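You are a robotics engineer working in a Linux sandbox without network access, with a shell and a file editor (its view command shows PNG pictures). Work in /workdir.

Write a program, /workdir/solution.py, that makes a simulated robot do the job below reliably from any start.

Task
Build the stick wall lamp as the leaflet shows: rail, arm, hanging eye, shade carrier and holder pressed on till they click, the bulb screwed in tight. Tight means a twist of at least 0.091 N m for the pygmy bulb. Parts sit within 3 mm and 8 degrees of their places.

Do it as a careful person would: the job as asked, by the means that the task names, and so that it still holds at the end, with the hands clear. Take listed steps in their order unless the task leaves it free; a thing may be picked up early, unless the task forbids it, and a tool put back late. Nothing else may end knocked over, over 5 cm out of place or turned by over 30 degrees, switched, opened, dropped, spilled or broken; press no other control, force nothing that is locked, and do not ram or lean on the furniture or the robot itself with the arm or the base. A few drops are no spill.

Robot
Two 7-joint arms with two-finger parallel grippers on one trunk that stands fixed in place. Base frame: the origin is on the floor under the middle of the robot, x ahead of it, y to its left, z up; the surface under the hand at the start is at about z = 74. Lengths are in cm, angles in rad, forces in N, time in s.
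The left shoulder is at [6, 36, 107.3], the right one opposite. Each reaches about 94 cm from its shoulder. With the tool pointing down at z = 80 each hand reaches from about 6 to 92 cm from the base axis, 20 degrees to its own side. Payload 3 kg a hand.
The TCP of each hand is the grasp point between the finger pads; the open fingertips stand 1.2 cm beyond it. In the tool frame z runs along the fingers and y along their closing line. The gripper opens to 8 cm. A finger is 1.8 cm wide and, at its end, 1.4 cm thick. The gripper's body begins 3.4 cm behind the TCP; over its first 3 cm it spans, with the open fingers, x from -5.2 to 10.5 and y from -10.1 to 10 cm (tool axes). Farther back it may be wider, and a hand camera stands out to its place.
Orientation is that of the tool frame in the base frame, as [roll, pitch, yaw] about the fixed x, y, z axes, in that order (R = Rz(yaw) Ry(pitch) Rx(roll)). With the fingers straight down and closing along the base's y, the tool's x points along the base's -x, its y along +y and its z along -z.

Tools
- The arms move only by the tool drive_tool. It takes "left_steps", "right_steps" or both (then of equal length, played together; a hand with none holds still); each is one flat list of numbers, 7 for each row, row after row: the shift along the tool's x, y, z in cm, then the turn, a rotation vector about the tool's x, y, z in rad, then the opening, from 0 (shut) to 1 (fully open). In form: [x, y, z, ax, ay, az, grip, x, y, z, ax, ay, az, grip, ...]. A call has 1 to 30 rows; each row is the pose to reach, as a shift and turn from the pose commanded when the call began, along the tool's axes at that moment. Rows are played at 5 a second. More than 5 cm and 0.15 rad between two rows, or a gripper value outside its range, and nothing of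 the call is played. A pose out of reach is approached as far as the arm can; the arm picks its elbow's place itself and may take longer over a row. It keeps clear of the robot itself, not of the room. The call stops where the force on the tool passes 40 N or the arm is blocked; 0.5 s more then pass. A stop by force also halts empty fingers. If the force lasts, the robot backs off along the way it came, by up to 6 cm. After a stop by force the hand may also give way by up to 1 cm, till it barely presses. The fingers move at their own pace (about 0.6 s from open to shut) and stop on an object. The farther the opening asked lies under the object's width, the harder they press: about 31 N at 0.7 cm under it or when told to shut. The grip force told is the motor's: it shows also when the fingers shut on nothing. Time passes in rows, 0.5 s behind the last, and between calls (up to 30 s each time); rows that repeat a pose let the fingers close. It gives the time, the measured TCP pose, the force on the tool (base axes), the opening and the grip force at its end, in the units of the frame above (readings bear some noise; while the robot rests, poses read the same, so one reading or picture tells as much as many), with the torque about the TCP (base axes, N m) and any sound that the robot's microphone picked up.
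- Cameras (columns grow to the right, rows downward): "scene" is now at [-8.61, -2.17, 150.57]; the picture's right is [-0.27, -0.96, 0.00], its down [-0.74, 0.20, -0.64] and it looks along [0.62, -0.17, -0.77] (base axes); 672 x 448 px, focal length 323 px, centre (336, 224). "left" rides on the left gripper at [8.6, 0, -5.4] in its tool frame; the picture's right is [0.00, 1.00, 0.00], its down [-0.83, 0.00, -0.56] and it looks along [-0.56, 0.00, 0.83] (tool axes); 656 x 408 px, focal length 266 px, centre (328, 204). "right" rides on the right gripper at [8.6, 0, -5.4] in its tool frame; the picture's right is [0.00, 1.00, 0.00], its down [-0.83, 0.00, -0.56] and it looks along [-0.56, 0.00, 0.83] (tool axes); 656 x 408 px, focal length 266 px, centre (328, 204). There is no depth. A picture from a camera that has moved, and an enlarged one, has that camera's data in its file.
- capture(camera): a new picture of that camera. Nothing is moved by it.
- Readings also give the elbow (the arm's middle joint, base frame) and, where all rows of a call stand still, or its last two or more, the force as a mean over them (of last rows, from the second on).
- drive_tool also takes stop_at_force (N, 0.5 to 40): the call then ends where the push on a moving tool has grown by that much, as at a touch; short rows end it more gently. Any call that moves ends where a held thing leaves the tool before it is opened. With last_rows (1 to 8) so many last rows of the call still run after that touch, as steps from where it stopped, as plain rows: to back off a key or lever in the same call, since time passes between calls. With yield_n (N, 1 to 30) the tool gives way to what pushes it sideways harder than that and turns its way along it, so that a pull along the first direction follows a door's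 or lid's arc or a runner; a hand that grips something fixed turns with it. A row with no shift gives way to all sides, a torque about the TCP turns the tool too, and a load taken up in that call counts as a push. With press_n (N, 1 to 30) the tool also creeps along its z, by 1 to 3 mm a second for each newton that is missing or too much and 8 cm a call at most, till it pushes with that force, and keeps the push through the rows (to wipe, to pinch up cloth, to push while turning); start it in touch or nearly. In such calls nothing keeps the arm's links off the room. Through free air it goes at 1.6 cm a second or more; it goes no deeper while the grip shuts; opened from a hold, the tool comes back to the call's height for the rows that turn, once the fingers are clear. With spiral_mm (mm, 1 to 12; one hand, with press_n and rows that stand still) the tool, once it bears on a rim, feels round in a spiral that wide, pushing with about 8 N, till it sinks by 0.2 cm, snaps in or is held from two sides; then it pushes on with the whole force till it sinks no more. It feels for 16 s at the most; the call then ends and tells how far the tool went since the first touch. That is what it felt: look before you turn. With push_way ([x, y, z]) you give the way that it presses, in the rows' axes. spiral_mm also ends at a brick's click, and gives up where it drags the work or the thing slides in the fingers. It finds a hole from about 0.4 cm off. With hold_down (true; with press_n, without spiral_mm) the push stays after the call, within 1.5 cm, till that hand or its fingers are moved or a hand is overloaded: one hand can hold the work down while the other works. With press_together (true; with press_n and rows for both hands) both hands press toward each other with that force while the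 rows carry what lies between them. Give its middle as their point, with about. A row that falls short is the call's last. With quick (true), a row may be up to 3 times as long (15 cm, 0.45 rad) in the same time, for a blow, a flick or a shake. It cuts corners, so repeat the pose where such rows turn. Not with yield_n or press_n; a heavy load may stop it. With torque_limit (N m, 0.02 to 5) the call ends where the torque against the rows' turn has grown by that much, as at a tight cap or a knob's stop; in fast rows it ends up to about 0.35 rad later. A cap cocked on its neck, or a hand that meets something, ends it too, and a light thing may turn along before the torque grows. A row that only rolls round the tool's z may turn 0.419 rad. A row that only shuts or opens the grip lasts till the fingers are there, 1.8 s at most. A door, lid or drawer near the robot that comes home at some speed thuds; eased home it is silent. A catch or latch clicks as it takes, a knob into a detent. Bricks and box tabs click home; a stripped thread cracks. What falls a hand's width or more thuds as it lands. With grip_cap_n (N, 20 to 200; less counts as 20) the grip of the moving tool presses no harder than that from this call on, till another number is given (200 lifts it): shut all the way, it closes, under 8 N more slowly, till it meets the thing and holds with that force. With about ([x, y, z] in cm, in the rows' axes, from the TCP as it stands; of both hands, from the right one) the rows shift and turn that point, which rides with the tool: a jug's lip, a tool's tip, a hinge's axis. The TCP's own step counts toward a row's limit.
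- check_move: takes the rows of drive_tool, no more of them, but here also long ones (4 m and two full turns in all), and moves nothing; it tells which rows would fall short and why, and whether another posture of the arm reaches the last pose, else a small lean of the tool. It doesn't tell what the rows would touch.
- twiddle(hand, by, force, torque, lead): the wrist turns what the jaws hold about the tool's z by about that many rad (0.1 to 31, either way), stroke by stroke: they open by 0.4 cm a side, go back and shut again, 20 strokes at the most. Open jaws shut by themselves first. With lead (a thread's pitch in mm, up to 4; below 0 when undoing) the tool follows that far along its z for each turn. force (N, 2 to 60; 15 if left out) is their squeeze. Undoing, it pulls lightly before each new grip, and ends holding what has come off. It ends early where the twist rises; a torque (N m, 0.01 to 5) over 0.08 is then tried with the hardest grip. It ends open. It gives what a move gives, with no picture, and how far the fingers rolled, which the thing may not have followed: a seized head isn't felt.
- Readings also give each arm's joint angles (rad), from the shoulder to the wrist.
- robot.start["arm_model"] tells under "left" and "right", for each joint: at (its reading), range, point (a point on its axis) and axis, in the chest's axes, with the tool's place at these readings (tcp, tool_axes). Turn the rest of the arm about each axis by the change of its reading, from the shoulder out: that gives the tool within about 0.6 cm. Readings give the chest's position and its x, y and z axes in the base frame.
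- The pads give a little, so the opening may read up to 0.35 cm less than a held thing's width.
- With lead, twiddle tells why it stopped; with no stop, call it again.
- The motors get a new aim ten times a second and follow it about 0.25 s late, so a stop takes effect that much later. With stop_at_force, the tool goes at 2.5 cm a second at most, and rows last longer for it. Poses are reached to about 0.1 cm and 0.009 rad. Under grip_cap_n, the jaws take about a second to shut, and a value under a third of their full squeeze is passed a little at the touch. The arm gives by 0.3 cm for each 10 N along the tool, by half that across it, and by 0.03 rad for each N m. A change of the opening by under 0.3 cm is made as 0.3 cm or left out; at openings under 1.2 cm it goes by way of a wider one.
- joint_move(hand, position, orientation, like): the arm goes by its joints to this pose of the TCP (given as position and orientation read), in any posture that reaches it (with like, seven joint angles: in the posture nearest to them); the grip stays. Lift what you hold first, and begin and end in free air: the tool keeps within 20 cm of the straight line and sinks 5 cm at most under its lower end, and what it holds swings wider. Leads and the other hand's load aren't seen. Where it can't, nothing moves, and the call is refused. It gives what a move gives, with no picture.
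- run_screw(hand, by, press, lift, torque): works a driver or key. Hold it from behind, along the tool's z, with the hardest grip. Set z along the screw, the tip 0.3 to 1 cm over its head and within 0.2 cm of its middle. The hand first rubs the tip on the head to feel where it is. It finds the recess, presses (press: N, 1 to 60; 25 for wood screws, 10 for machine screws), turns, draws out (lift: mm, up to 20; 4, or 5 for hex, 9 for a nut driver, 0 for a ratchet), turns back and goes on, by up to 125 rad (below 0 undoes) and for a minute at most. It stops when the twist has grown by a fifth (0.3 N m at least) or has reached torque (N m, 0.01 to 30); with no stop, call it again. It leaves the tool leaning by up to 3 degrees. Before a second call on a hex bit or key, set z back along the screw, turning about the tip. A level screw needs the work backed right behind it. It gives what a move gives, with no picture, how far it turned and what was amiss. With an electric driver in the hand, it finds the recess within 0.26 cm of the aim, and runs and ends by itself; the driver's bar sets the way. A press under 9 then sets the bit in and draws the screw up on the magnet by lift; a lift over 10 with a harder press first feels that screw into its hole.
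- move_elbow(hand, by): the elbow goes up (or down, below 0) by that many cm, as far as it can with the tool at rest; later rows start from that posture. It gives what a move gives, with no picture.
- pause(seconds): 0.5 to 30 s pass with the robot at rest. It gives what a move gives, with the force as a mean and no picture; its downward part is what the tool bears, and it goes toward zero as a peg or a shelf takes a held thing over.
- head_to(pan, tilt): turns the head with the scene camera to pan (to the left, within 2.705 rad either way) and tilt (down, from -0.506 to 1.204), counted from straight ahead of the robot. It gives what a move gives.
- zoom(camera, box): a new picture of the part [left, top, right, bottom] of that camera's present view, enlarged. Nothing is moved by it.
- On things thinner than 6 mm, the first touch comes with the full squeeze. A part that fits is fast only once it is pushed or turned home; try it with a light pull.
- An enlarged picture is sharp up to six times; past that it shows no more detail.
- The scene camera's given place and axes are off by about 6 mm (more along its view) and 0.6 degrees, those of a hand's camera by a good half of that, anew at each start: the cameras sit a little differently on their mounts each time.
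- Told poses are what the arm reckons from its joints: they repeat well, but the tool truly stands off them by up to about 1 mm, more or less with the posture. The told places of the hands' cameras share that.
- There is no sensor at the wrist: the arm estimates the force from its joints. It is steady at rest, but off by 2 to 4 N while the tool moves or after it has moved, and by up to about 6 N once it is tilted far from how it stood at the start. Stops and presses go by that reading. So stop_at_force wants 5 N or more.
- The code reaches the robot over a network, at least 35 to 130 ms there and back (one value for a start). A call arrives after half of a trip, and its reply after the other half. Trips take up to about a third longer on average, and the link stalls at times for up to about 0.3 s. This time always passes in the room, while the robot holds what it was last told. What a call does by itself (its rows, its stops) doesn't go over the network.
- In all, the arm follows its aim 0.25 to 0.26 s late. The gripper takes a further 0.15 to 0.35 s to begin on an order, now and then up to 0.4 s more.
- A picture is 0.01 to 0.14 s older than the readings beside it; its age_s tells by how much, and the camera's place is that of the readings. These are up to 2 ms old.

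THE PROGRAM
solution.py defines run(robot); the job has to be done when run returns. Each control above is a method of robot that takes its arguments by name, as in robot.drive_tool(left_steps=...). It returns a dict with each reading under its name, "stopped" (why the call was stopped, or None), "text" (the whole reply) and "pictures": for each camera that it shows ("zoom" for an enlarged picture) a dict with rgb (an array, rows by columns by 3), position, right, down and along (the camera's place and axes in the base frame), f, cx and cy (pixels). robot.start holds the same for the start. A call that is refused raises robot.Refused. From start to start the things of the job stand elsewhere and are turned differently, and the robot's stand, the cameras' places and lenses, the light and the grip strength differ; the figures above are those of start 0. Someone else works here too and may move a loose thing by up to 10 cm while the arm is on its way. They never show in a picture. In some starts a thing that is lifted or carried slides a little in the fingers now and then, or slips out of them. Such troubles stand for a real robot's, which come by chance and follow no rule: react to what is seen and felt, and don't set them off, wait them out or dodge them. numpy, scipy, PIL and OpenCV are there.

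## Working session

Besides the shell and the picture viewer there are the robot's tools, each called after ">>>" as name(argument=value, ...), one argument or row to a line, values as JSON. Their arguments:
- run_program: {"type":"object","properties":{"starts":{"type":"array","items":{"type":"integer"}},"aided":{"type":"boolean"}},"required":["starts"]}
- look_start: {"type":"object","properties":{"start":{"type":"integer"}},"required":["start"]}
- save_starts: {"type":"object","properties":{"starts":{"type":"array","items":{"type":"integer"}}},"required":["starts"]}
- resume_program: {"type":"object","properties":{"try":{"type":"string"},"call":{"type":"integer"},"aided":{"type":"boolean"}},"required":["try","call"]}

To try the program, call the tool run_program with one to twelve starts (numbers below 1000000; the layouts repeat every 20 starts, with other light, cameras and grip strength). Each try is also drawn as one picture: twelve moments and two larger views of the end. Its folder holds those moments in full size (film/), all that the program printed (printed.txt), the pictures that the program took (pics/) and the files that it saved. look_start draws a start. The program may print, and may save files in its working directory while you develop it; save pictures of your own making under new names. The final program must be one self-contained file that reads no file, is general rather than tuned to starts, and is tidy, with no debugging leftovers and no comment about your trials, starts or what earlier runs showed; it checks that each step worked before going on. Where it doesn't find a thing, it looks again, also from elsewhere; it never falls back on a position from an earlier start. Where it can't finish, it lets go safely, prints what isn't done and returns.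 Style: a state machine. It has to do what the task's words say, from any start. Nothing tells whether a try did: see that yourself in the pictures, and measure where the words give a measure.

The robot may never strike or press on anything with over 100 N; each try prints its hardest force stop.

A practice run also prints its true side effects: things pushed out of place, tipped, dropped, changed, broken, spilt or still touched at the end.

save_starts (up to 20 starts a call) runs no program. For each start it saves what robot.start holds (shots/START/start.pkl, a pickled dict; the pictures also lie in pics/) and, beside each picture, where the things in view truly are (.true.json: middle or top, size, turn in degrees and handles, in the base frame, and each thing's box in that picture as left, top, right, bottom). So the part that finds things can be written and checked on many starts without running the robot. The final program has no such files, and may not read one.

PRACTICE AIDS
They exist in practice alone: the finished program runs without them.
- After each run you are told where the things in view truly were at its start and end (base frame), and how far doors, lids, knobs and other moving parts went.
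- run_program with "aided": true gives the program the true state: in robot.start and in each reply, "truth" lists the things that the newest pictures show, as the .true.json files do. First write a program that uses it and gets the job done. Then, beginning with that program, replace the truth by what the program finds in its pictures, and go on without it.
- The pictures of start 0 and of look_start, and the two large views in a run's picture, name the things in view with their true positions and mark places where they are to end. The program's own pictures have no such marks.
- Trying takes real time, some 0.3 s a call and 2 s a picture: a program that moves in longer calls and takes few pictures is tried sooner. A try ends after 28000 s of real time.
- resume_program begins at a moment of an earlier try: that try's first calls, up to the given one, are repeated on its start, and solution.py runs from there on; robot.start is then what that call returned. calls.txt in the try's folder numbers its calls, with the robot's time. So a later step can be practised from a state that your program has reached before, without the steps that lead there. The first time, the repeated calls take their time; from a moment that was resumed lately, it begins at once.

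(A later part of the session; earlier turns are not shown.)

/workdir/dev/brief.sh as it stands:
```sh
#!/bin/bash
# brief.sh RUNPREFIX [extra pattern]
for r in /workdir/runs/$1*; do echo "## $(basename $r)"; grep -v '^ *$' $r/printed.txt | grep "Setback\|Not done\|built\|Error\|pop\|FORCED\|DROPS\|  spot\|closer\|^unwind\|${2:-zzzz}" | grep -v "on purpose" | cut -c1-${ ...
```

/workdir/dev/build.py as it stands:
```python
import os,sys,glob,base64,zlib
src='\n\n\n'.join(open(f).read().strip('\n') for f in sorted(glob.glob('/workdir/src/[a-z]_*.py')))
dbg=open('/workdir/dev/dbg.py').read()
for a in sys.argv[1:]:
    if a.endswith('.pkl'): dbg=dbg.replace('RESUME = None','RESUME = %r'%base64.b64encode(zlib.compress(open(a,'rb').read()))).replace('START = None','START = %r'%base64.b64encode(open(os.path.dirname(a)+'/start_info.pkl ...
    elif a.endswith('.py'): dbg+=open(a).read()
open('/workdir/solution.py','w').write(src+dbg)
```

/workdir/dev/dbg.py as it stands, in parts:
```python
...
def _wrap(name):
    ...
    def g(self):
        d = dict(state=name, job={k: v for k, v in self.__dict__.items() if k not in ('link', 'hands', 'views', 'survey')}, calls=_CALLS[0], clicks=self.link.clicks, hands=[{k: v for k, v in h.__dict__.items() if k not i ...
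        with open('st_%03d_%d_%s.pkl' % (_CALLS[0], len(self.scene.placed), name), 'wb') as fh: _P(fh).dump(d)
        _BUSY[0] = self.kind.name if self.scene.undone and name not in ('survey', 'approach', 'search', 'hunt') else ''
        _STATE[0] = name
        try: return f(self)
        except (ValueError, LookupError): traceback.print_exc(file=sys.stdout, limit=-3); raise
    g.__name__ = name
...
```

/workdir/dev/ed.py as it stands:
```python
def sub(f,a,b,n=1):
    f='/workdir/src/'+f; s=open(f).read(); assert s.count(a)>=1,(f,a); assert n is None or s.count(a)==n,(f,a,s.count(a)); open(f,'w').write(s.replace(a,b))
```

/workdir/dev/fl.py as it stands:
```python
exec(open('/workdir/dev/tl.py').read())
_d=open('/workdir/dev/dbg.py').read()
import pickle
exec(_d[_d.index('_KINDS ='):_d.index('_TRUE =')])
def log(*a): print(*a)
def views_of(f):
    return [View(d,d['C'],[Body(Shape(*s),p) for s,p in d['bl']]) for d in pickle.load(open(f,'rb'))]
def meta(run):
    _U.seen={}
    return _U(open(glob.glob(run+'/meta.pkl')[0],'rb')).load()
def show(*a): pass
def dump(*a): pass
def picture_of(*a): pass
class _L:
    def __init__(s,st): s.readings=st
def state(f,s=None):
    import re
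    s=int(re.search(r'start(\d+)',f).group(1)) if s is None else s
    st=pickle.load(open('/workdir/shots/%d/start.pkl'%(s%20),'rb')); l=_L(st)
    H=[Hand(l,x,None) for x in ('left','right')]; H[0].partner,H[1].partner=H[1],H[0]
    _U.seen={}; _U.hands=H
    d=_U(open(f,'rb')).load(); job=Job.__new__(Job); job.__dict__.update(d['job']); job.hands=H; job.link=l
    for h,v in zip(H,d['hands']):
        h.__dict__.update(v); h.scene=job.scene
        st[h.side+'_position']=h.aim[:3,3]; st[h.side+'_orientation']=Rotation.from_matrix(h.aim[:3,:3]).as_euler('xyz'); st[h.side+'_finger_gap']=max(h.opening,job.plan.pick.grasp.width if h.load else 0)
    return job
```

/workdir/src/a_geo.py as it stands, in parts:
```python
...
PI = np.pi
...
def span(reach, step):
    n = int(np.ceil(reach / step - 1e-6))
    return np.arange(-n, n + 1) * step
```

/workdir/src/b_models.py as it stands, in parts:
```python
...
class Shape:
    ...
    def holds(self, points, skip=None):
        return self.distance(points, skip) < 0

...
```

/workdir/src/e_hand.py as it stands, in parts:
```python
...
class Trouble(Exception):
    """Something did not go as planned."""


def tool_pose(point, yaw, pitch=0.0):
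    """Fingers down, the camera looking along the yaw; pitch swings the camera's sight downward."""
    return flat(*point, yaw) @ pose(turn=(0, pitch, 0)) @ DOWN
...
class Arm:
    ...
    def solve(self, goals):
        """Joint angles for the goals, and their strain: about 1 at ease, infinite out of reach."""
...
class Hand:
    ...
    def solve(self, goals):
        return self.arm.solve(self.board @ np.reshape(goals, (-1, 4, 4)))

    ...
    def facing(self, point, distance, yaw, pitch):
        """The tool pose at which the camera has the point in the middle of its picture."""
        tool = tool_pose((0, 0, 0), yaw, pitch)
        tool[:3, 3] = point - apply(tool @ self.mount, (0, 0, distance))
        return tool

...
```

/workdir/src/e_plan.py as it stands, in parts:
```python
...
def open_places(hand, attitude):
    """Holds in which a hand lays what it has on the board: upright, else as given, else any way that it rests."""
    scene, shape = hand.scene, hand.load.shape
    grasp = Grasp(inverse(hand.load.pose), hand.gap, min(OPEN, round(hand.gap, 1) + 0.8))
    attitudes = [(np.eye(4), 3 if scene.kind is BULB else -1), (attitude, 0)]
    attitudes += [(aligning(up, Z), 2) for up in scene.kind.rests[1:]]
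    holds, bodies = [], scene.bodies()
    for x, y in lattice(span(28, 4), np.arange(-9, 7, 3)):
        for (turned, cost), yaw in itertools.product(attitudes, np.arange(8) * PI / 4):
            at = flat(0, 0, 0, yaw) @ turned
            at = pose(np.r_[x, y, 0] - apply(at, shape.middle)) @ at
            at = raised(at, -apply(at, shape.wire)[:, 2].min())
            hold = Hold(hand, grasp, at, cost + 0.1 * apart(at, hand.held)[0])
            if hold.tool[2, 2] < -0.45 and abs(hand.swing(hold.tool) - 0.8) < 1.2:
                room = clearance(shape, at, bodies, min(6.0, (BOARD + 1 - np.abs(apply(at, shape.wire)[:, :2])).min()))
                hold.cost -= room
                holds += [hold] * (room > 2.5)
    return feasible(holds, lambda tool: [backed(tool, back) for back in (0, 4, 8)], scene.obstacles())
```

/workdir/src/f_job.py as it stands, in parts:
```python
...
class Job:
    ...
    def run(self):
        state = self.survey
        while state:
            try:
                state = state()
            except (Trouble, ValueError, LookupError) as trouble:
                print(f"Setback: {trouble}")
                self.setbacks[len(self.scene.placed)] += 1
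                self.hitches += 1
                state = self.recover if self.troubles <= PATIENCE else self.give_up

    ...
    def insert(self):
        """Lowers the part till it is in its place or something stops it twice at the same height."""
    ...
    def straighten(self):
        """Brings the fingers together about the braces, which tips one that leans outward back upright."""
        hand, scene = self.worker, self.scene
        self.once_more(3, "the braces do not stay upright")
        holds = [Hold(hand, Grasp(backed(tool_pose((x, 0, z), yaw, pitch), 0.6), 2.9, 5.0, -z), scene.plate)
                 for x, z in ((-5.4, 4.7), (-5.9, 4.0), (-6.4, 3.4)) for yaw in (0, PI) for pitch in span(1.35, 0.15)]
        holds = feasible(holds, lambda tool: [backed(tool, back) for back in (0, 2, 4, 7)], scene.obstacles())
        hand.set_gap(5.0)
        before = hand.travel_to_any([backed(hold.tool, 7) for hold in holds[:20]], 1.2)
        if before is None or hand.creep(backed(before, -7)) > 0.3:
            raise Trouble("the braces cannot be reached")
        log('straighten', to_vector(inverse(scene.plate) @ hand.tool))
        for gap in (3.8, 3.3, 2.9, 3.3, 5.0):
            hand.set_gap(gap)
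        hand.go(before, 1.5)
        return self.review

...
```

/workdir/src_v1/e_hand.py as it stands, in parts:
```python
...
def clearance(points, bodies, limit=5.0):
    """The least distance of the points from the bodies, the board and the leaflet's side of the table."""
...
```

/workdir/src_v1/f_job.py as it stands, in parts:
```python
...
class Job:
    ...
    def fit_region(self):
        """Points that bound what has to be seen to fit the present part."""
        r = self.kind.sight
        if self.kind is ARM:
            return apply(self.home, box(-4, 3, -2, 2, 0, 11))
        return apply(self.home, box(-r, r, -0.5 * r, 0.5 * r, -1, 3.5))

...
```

```bash
cd /workdir && cat > /tmp/e2.py <<'EOF'
import sys; sys.path.insert(0,'/workdir/dev')
from ed import sub
sub('f_job.py','''pitch), 0.6), 2.9, 5.0, -z), scene.plate)
                 for x, z in ((-5.4, 4.7), (-5.9, 4.0), (-6.4, 3.4)) for yaw in (0, PI) for pitch in span(1.35, 0.15)]''','''pitch), 0.9), 2.9, 5.0, -z), scene.plate)
                 for x, z in ((-4.9, 5.4), (-5.4, 4.7), (-6.4, 3.4)) for yaw in (0, PI) for pitch in span(1.4, 0.1)]''')
sub('e_plan.py','''                holds += [hold] * (room > 2.5)
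''','''                if room > 2.5:
                    holds.append(hold)
''')
EOF
python3 /tmp/e2.py; cat > dev/t30.py <<'EOF'
exec(open('/workdir/dev/fl.py').read())
for s in (27,28,29,30,32):
  for n in (0,5):
    f=sorted(glob.glob('/workdir/runs/037_start%d/st_*_%d_approach.pkl'%(s,n)))[0]
    job=state(f); scene=job.scene; hand=job.hands[n<5]
    spot=scene.fit_region().mean(0); rise = 0.45 if spot[2] < 8 else 0.22
    G=[hand.facing(spot, distance, PI / 2 - hand.sign * (PI / 2 - aside), rise + lift - 0.97) for distance, aside, lift in itertools.product((25,), (0.55,0.35,0.8,0.2), (0, 0.2,0.4))]
    a,st=hand.solve(G); print(s,n,hand.side,' '.join('%.1f(%.1f,%.2f)'%(x,y[4],y[5]) for x,y in zip(st,a)))
print(hand.arm.low,hand.arm.high)
EOF
python3 dev/t30.py; grep -n -B3 -A1 "^unwind" runs/037_start28/printed.txt | cut -c1-150
```

```text
27 0 right 2.4(1.8,0.13) 1.9(0.6,0.18) 0.9(0.1,0.49) 2.0(1.5,0.27) 1.6(0.7,0.28) 0.8(0.1,0.51) 5.8(-0.2,-0.36) 2.4(0.2,0.10) 1.1(0.0,0.47) 1.7(1.3,0.38) 1.3(0.7,0.36) 0.7(0.2,0.54)
27 5 left 3.3(1.8,0.32) 2.8(1.0,0.27) 1.6(0.5,0.51) 2.6(1.5,0.49) 2.0(1.0,0.44) 1.2(0.5,0.58) inf(0.1,-0.44) 3.6(0.9,0.11) 1.9(0.4,0.46) 2.0(1.3,0.63) 1.6(0.9,0.56) 1.0(0.5,0.64)
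28 0 right 2.3(1.9,0.10) 1.8(0.6,0.17) 0.8(0.1,0.49) 1.9(1.5,0.25) 1.4(0.7,0.27) 0.7(0.1,0.51) 5.4(-0.1,-0.35) 2.2(0.2,0.10) 0.9(0.0,0.47) 1.6(1.3,0.36) 1.2(0.7,0.35) 0.7(0.1,0.53)
28 5 left 2.7(1.7,0.36) 2.2(1.0,0.31) 1.2(0.5,0.52) 2.1(1.4,0.54) 1.6(0.9,0.48) 1.0(0.5,0.60) inf(0.0,-0.42) 3.0(0.9,0.13) 1.5(0.4,0.45) 1.6(1.3,0.68) 1.2(0.9,0.61) 0.8(0.5,0.67)
29 0 right 1.5(1.5,0.14) 0.9(0.4,0.25) 0.4(0.0,0.56) 1.2(1.2,0.29) 0.7(0.5,0.35) 0.3(0.1,0.59) 3.0(0.5,-0.26) 1.2(0.2,0.17) 0.5(-0.0,0.53) 1.0(1.0,0.40) 0.6(0.5,0.43) 0.3(0.1,0.61)
29 5 left 1.6(1.6,0.38) 1.1(1.0,0.35) 0.6(0.4,0.52) 1.2(1.4,0.57) 0.8(0.9,0.52) 0.4(0.5,0.62) 2.3(2.1,0.13) 1.5(0.9,0.13) 0.8(0.3,0.44) 0.9(1.2,0.71) 0.6(0.8,0.64) 0.4(0.5,0.70)
30 0 right 1.5(1.6,0.09) 0.9(0.4,0.22) 0.4(0.1,0.54) 1.2(1.4,0.24) 0.7(0.5,0.31) 0.3(0.1,0.57) 3.1(0.3,-0.27) 1.2(0.1,0.15) 0.5(-0.0,0.53) 1.0(1.2,0.35) 0.6(0.5,0.39) 0.3(0.1,0.60)
30 5 left 2.7(1.6,0.39) 2.1(1.0,0.36) 1.2(0.5,0.54) 2.0(1.3,0.59) 1.5(0.9,0.53) 0.9(0.5,0.62) inf(0.2,-0.38) 3.0(0.9,0.16) 1.6(0.4,0.46) 1.4(1.2,0.74) 1.1(0.9,0.66) 0.8(0.5,0.70)
32 0 right 2.0(1.6,0.25) 1.5(0.7,0.27) 0.8(0.1,0.51) 1.6(1.3,0.39) 1.2(0.7,0.37) 0.7(0.2,0.54) 2.5(2.0,0.06) 2.0(0.5,0.15) 0.9(0.1,0.48) 1.3(1.1,0.49) 1.0(0.6,0.45) 0.6(0.2,0.57)
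32 5 left 1.7(1.8,0.25) 1.1(0.9,0.25) 0.5(0.3,0.49) 1.2(1.5,0.46) 0.8(0.9,0.43) 0.4(0.4,0.57) 3.8(2.5,0.01) 1.5(0.6,0.06) 0.7(0.1,0.42) 1.0(1.3,0.60) 0.6(0.9,0.55) 0.3(0.4,0.65)
[-2.822 -1.688 -2.822  0.5   -2.822 -0.536 -3.608] [2.822 1.688 2.822 2.997 2.822 3.084 2.037]
38-sight [-0.007  0.037  0.004  0.     0.    -0.004] 0.80/40
39-at [-0.075 -0.03   0.002 -0.002  0.003 -0.001] False 4.675991624601038
40-gap 0.32 for 0.35
41:unwind right [ 0.768 -0.052  0.044  2.69   1.693  0.082 -1.827] 0.0 2.5
42-measure: slid [-0.031 -0.058 -0.018 -0.001 -0.001  0.   ] sup 0.82/54 lamp [-0.022  2.052  0.03  -0.    -0.    -0.001] sup 0.78/188
--
45-inspect (array([-0.006,  0.007, -0.013,  0.003,  0.005, -0.004]), '0.85/54') lamp [-0.009  2.071 -0.001] 0.76
46-inspect (array([-0.023,  0.016, -0.029,  0.   ,  0.003, -0.002]), '0.83/64') lamp [-0.047  1.974 -0.001] 0.78
47-===== brace 158.9
48:unwind right [ 1.407 -0.061 -0.593  2.688  1.684  0.049 -1.841] 0.0 2.5
49-plan left c0.3 lean 0.00 sw 0.97 w 0.35 at [1.6 0.  6. ] -> left c0.2 lean 0.00 sw 0.97 w 0.35 at [1.6 0.  6. ] 
--
74-sight [-0.049 -0.004 -0.003  0.     0.     0.001] 0.84/18
75-at [-0.047 -0.024  0.042 -0.001 -0.004 -0.005] False 0.25
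76-gap 1.12 for 1.12
77:unwind right [ 1.29   0.003 -0.379  2.627  1.733  0.033 -1.784] 0.0 2.5
78-measure: slid [-0.022 -0.092 -0.001 -0.    -0.017  0.   ] sup 0.81/20 lamp [-0.05   2.037  0.012  0.001 -0.    -0.002] sup 0.84/102
--
83-press False [-0.021  0.006  0.01   0.    -0.005 -0.004] [-4.2, 5.0, 13.8] 3
84-inspect (array([-0.032, -0.   ,  0.036,  0.016,  0.02 , -0.001]), '0.79/29') lamp [-0.098  2.06  -0.005] 0.81
85-===== shade carrier 294.2
86:unwind right [ 0.88   0.171  0.037  2.459  1.805  0.023 -1.855] 0.0 2.5
87-plan right c2.6 lean 0.15 sw 0.97 w 5.71 at [0.  0.  1.8] -> right c0.4 lean 0.15 sw 0.97 w 5.71 at [0.  0.  1.8] 
```

```bash
cd /workdir && grep -n -A16 "def post" src_v2/f_job.py; grep -h "measure" runs/037*/printed.txt | sed 's/.*sup \([0-9.]*\/[0-9]*\) lamp.*sup \(.*\)/\1 \2/' | tr '\n' ';' | cut -c1-1200; echo; grep -h "measure" runs/033*/printed.txt | sed 's/.*sup \([0-9.]*\/[0-9]*\) lamp.*sup \(.*\)/\1 \2/' | tr '\n' ';' | cut -c1-1200
```

```text
68:    def post(self, hand, region, busy=()):
69-        """Takes a hand to its own side of a region, to watch it, clear of the other one at these poses."""
70-        spot = region.mean(0)
71-        points, others = hand_points(hand.gap), [Body(hand_shape(OPEN), tool) for tool in busy]
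72-        rise = 0.45 if spot[2] < 8 else 0.22
73-        asides = np.roll((0.55, 0.3, 0.8, 0.0), -self.troubles)
74-        goals = [hand.facing(spot, distance, PI / 2 - hand.sign * (PI / 2 - aside), rise + lift - 0.97)
75-                 for distance, aside, lift in itertools.product((25, 30, 34), asides, (0, 0.2))]
76-        bodies = self.scene.bodies()
77-        free = [goal for goal in goals
78-                if clearance(apply(goal, points), bodies) > 2.5 and distance_to(apply(goal, points), others, 6) > 4]
79-        return hand.travel_to_any(free) is not None
80-
81-    def grip(self, hand, grasp, at):
82-        """Closes the fingers on the part, which they centre and square between them."""
83-        hand.set_gap(0, self.kind.squeeze)
84-        log('gap', hand.gap, 'for', grasp.width)
0.76/35 0.73/111;0.78/44 0.74/197;0.82/45 0.72/153;0.76/62 0.71/124;0.72/19 0.79/99;0.79/18 0.83/92;0.79/94 0.69/89;0.68/38 0.71/163;0.68/29 0.71/82;0.71/214 0.58/175;0.81/180 0.68/118;0.79/36 0.75/106;0.82/54 0.78/188;0.85/56 0.75/149;0.78/62 0.75/121;0.81/20 0.84/102;0.81/96 0.76/91;0.69/37 0.70/160;0.68/41 0.71/158;0.69/37 0.70/160;0.75/32 0.62/152;0.69/30 0.75/80;0.74/217 0.59/175;0.83/180 0.69/117;0.80/35 0.72/112;0.76/54 0.72/187;0.79/56 0.73/151;0.75/62 0.72/121;0.78/19 0.79/98;0.80/96 0.67/97;0.63/37 0.66/158;0.63/37 0.68/152;0.64/30 0.68/80;0.70/212 0.53/177;0.79/188 0.67/120;0.78/34 0.71/109;0.77/44 0.71/198;0.79/45 0.70/154;0.74/62 0.72/121;0.79/19 0.80/98;0.79/97 0.66/79;   stopped stopped in row 5 (right hand): the held thing left the tool; the commanded pose is now the measured one;0.68/28 0.78/107;0.58/28 0.68/82;0.67/220 0.54/170;0.80/180 0.66/117;   stopped stopped in row 5 (left hand): the held thing left the tool; the commanded pose is now the measured one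;0.76/35 0.73/115;0.74/45 0.73/194;0.83/46 0.68/152;0.75/61 0.69/125;0.78/19 0.80/96;0.79/97 0.71/95;0.63/36 0.67/160;0.68/35 0.68/155;0.65/29 0.66/82;0.70/224 0.51/175;0.83/182 0.65/125;

0.80/32 0.74/113;0.74/40 0.76/196;0.82/41 0.72/148;0.79/61 0.74/126;0.79/80 0.73/127;0.79/19 0.81/97;0.81/92 0.71/98;0.81/94 0.72/94;0.71/37 0.68/161;0.71/36 0.70/151;0.73/36 0.71/145;0.74/36 0.70/156;0.64/29 0.68/81;0.71/220 0.56/176;0.82/183 0.69/116;0.78/34 0.76/110;0.78/52 0.73/186;0.73/57 0.77/150;0.79/61 0.75/124;0.80/21 0.82/102;0.79/89 0.75/95;0.77/38 0.69/156;0.77/36 0.70/147;0.77/37 0.70/145;0.77/36 0.70/149;0.66/29 0.72/80;0.72/225 0.57/169;0.83/180 0.69/117;0.77/33 0.73/110;0.77/40 0.74/191;0.76/38 0.75/186;0.83/42 0.72/153;0.79/62 0.73/124;0.81/20 0.80/96;0.81/97 0.71/87;0.70/40 0.67/151;0.71/40 0.67/145;0.73/43 0.68/148;0.71/38 0.68/147;0.62/30 0.71/79;   stopped stopped in row 6 (right hand): the held thing left the tool; the commanded pose is now the measured one;   stopped stopped in row 6 (right hand): the held thing left the tool; the commanded pose is now the measured one;0.76/234 0.55/171;0.83/186 0.65/116;0.83/32 0.77/116;0.84/44 0.76/191;0.81/46 0.75/154;0.79/62 0.76/128;0.81/19 0.86/97;0.84/88 0.79/92;0.73/36 0.73/157;0.75/36 0.75/146;0.76/35 0.76/151;0.69/29 0.73/81;   stopped stopped in row 5 (right hand): the held thing left the tool; the commanded pose i
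```

```bash
cd /workdir && cat > /tmp/e3.py <<'EOF'
import sys; sys.path.insert(0,'/workdir/dev')
from ed import sub
sub('f_job.py','''                 for distance, aside, lift in itertools.product((25, 30, 34), asides, (0, 0.2))]
        obstacles = self.scene.obstacles()
        free = [goal for goal in goals
                if clearance(hand.shape, goal, obstacles, 2.7) >= 2.7 and clearance(hand.shape, goal, others, 4.2) >= 4.2]
''','''                 for distance, lift, aside in itertools.product((25, 30, 34), (0, 0.2), asides)]
        obstacles, bends = self.scene.obstacles(), hand.solve(goals)[0][:, 5]
        free = [goal for goal, bend in zip(goals, bends) if bend > 0.2
                and clearance(hand.shape, goal, obstacles, 2.7) >= 2.7 and clearance(hand.shape, goal, others, 4.2) >= 4.2]
''')
sub('f_job.py','''            except (Trouble, ValueError, LookupError) as trouble:
                print(f"Setback: {trouble}")''','''            except SETBACKS as trouble:
                print(f"Setback: {trouble}")''',2)
sub('e_hand.py','''    """Something did not go as planned."""
''','''    """Something did not go as planned."""


SETBACKS = (Trouble, ArithmeticError, LookupError, TypeError, ValueError, cv2.error)     # or the pictures made no sense
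''')
EOF
python3 /tmp/e3.py; sed -i 's/except (ValueError, LookupError): traceback/except SETBACKS[1:]: traceback/; s/print(.-. \* 2300)/print("-" * 1500)/' dev/dbg.py; grep -n "SETBACKS\|1500" dev/dbg.py; ls runs/037_start27/st_*straighten* runs/037_start31/st_*set_down*; python3 dev/build.py runs/037_start31/st_*set_down.pkl
```

```text
82:        except SETBACKS[1:]: traceback.print_exc(file=sys.stdout, limit=-3); raise
125:    print("-" * 1500)
runs/037_start27/st_1012_9_straighten.pkl
runs/037_start27/st_1066_9_straighten.pkl
runs/037_start27/st_408_9_straighten.pkl
runs/037_start27/st_464_9_straighten.pkl
runs/037_start27/st_519_9_straighten.pkl
runs/037_start27/st_574_9_straighten.pkl
runs/037_start27/st_628_9_straighten.pkl
runs/037_start27/st_683_9_straighten.pkl
runs/037_start27/st_738_9_straighten.pkl
runs/037_start27/st_793_9_straighten.pkl
runs/037_start27/st_847_9_straighten.pkl
runs/037_start27/st_902_9_straighten.pkl
runs/037_start27/st_957_9_straighten.pkl
runs/037_start31/st_276_0_set_down.pkl
```

>>> resume_program(
  try="037_start31",
  call=276,
  aided=true,
)

```text
start 31: the program ran to its end; ended at 1143 s after 471 calls; force stops 0; side effects: none; picture: runs/038_start31/film.png
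truly, at the start (base frame, cm): slatted back plate middle [47.1, 0.1, 76.6], turned -93.0 degrees; triangle brace middle [46.4, 18.7, 79.1], turned -93.0 degrees; triangle brace middle [53.4, 18.4, 79.1], turned -93.0 degrees; drum shade middle [49.3, -29.5, 81.6], turned -93.0 degrees; notched rail middle [37.5, 21.1, 77.2], turned -93.0 degrees; forked arm middle [52.4, 28.9, 81.8], turned -93.0 degrees; hanging eye middle [42.0, 31.6, 76.5], turned -93.0 degrees; shade carrier middle [36.8, -18.4, 77.2], turned -93.0 degrees; ribbed bulb holder middle [48.7, -18.9, 78.1], turned -93.0 degrees; pygmy bulb middle [36.3, -28.9, 79.1], turned -93.0 degrees; green craft board middle [45.1, 0.2, 76.1], turned -93.0 degrees
truly, at the end (base frame, cm): slatted back plate middle [47.3, 0.1, 76.6], turned -94.0 degrees; triangle brace middle [46.4, 6.2, 79.7], turned -94.0 degrees; triangle brace middle [48.8, 6.1, 79.7], turned -93.0 degrees; drum shade middle [47.5, 4.2, 94.5], turned -93.0 degrees; notched rail middle [47.3, 1.4, 77.0], turned -94.0 degrees; forked arm middle [47.5, 4.1, 82.5], turned -94.0 degrees; hanging eye middle [47.9, 11.1, 77.1], turned -94.0 degrees; shade carrier middle [47.5, 4.1, 88.5], turned -93.0 degrees; ribbed bulb holder middle [47.5, 4.1, 91.1], turned -93.0 degrees; pygmy bulb middle [47.5, 4.1, 94.3], turned 134.0 degrees
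.00 sw 0.97 w 5.60 at [0.  0.  9.6] -> right c0.1 lean 0.01 sw 0.97 w 5.60 at [0.  0.  9.6] 
sight [-0.01  -0.041  0.02   0.     0.     0.001] 0.71/188
at [ 0.032 -0.001  0.09  -0.001  0.002 -0.005] False 8.399999999999997
gap 5.62 for 5.6
measure: slid [-0.002  0.01  -0.053  0.     0.005  0.001] sup 0.72/218 lamp [ 0.04   2.129  0.068 -0.001 -0.005 -0.006] sup 0.60/175
off [ 0.071  0.1   10.398  0.007  0.     0.002]
measure: slid [ 0.019 -0.002  0.014  0.    -0.004 -0.001] sup 0.83/175 lamp [ 0.012  2.157  0.044 -0.001 -0.003 -0.004] sup 0.71/119
off [-0.021 -0.05   2.003 -0.001  0.007  0.001]
in [-0.092 -0.021  0.003  0.     0.005  0.001] [-1.2, -1.3, 1.7] 5
inspect (array([-0.077, -0.043, -0.004, -0.002,  0.004, -0.004]), '0.82/189') lamp [-0.013  2.201 -0.002] 0.70
inspect (array([-0.012,  0.011, -0.033,  0.004, -0.004,  0.003]), '0.80/33') (array([-0.051, -0.023, -0.011,  0.006, -0.   ,  0.005]), '0.82/38') lamp [-0.043  2.142 -0.015] 0.73
The lamp is built.
------------------------------------------------------------------------------------------------------------------------------------------------------------------------------------------------------------------------------------------------------------------------------------------------------------------------------------------------------------------------------------------------------------------------------------------------------------------------------------------------------------------------------------------------------------------------------------------------------------------------------------------------------------------------------------------------------------------------------------------------------------------------------------------------------------------------------------------------------------------------------------------------------------------------------------------------------------------------------------------------------------------------------------------------------------------------------------------------------------------------------------------------------------------------------------------------------------------------------------------------------------------------------------------------------------------------------------------------------------------------------------------------------------------------------------------------------------------------------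------------------------------------------------------------------------------
real time 580 cpu 78
```

```bash
cd /workdir && dev/brief.sh 038 '^plan'; python3 dev/build.py runs/037_start27/st_408_9_straighten.pkl
```

```text
## 038_start31
 1   spot [-4.  -8.8  0. ] 4 (array([-3.981, -8.967, -0.008,  0.055,  0.   ,  0.001]), '0.79/145')
 1   closer [-3.993 -8.979  0.003  0.041 -0.     0.001] 0.81/290
 1 plan left c0.4 lean 0.04 sw 0.97 w 0.95 at [0.  0.  1.4] -> left c0.2 lean 0.00 sw 0.97 w 0.95 at [0.  0.  1.4] 
 1 plan left c0.5 lean 0.15 sw 0.97 w 0.35 at [1.6 0.  6. ] -> left c0.4 lean 0.15 sw 0.97 w 0.35 at [1.6 0.  6. ] 
 1 plan left c0.4 lean 0.00 sw 0.97 w 0.35 at [1.6 0.  6. ] -> left c0.2 lean 0.00 sw 0.97 w 0.35 at [1.6 0.  6. ] 
 1 plan left c0.3 lean 0.00 sw 0.96 w 1.82 at [0.  0.  9.8] -> left c0.2 lean 0.00 sw 0.97 w 1.82 at [0.  0.  9.8] 
 1 plan left c1.4 lean 0.30 sw 0.97 w 1.12 at [-0.2  0.   1.7] -> left c1.0 lean 0.30 sw 0.97 w 1.12 at [-0.2  0.   1.7] 
 1 plan right c2.6 lean 0.15 sw 0.97 w 5.71 at [0.  0.  1.8] -> right c0.4 lean 0.15 sw 0.97 w 5.71 at [0.  0.  1.8] 
 1 plan right c0.4 lean 0.00 sw 0.18 w 2.90 at [0.  0.  3.3] -> right c0.2 lean 0.00 sw 0.19 w 2.90 at [0.  0.  3.3] 
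 1 plan right c1.4 lean 0.00 sw 0.12 w 2.45 at [0.  0.  4.4] -> right c0.1 lean 0.00 sw 0.97 w 2.45 at [0.  0.  4.4] 
 1 plan right c0.4 lean 0.00 sw 0.97 w 5.60 at [0.  0.  9.6] -> right c0.1 lean 0.01 sw 0.97 w 5.60 at [0.  0.  9.6] 
 1 The lamp is built.
```

>>> resume_program(
  try="037_start27",
  call=408,
  aided=true,
)

```text
start 27: the program ran to its end; ended at 633 s after 27 calls; force stops 0; side effects: none; picture: runs/039_start27/film.png
truly, at the start (base frame, cm): slatted back plate middle [46.6, -2.1, 76.6], turned -90.0 degrees; triangle brace middle [45.1, 16.4, 79.1], turned -90.0 degrees; triangle brace middle [52.1, 16.4, 79.1], turned -90.0 degrees; drum shade middle [50.0, -31.6, 81.6], turned -90.0 degrees; notched rail middle [36.1, 18.5, 77.2], turned -90.0 degrees; forked arm middle [50.6, 26.9, 81.8], turned -90.0 degrees; hanging eye middle [40.2, 29.2, 76.5], turned -90.0 degrees; shade carrier middle [37.0, -21.0, 77.2], turned -90.0 degrees; ribbed bulb holder middle [49.0, -21.1, 78.1], turned -90.0 degrees; pygmy bulb middle [37.0, -31.5, 79.1], turned -90.0 degrees; green craft board middle [44.6, -2.1, 76.1], turned -90.0 degrees; stick wall lamp leaflet middle [78.0, 7.4, 87.3], turned -89.0 degrees
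truly, at the end (base frame, cm): slatted back plate middle [46.4, -2.1, 76.6], turned -91.0 degrees; triangle brace middle [45.3, 4.0, 79.7], turned -91.0 degrees; triangle brace middle [47.7, 3.9, 79.7], turned -91.0 degrees; drum shade middle [46.4, 2.0, 94.5], turned -91.0 degrees; notched rail middle [46.4, -0.8, 77.0], turned -91.0 degrees; forked arm middle [46.5, 2.0, 82.5], turned -91.0 degrees; hanging eye middle [46.6, 9.0, 77.1], turned -91.0 degrees; shade carrier middle [46.5, 2.0, 88.5], turned -91.0 degrees; ribbed bulb holder middle [46.5, 2.0, 91.1], turned -90.0 degrees; pygmy bulb middle [46.5, 2.0, 94.3], turned 137.0 degrees
straighten [-5.767  0.022  5.568 -2.497 -0.005 -1.901]
   CHANGE call 416 triangle brace [45.3, 4.0, 79.7] -91.0 0 was [47.7, 3.9, 79.7] -91.0 0
inspect (array([ 0.02 , -0.011, -0.016, -0.001,  0.001,  0.001]), '0.75/32') (array([ 0.014,  0.033, -0.019, -0.   ,  0.   ,  0.001]), '0.77/36') lamp [-0.068  1.864 -0.013] 0.72
The lamp is built.
--------------------------------------------------------------------------------------------------------------------------------------------------------------------------------------------------------------------------------------------------------------------------------------------------------------------------------------------------------------------------------------------------------------------------------------------------------------------------------------------------------------------------------------------------------------------------------------------------------------------------------------------------------------------------------------------------------------------------------------------------------------------------------------------------------------------------------------------------------------------------------------------------------------------------------------------------------------------------------------------------------------------------------------------------------------------------------------------------------------------------------------------------------------------------------------------------------------------------------------------------------------------------------------------------------------------------------------------------------------------------------------------------------------------------------------------------------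----------------------------------------------------------------------------------------------------
real time 30 cpu 7
```

```bash
cd /workdir && rm -rf src_v3 && cp -r src src_v3 && python3 dev/build.py dev/x7.py
```

```text
(no output)
```

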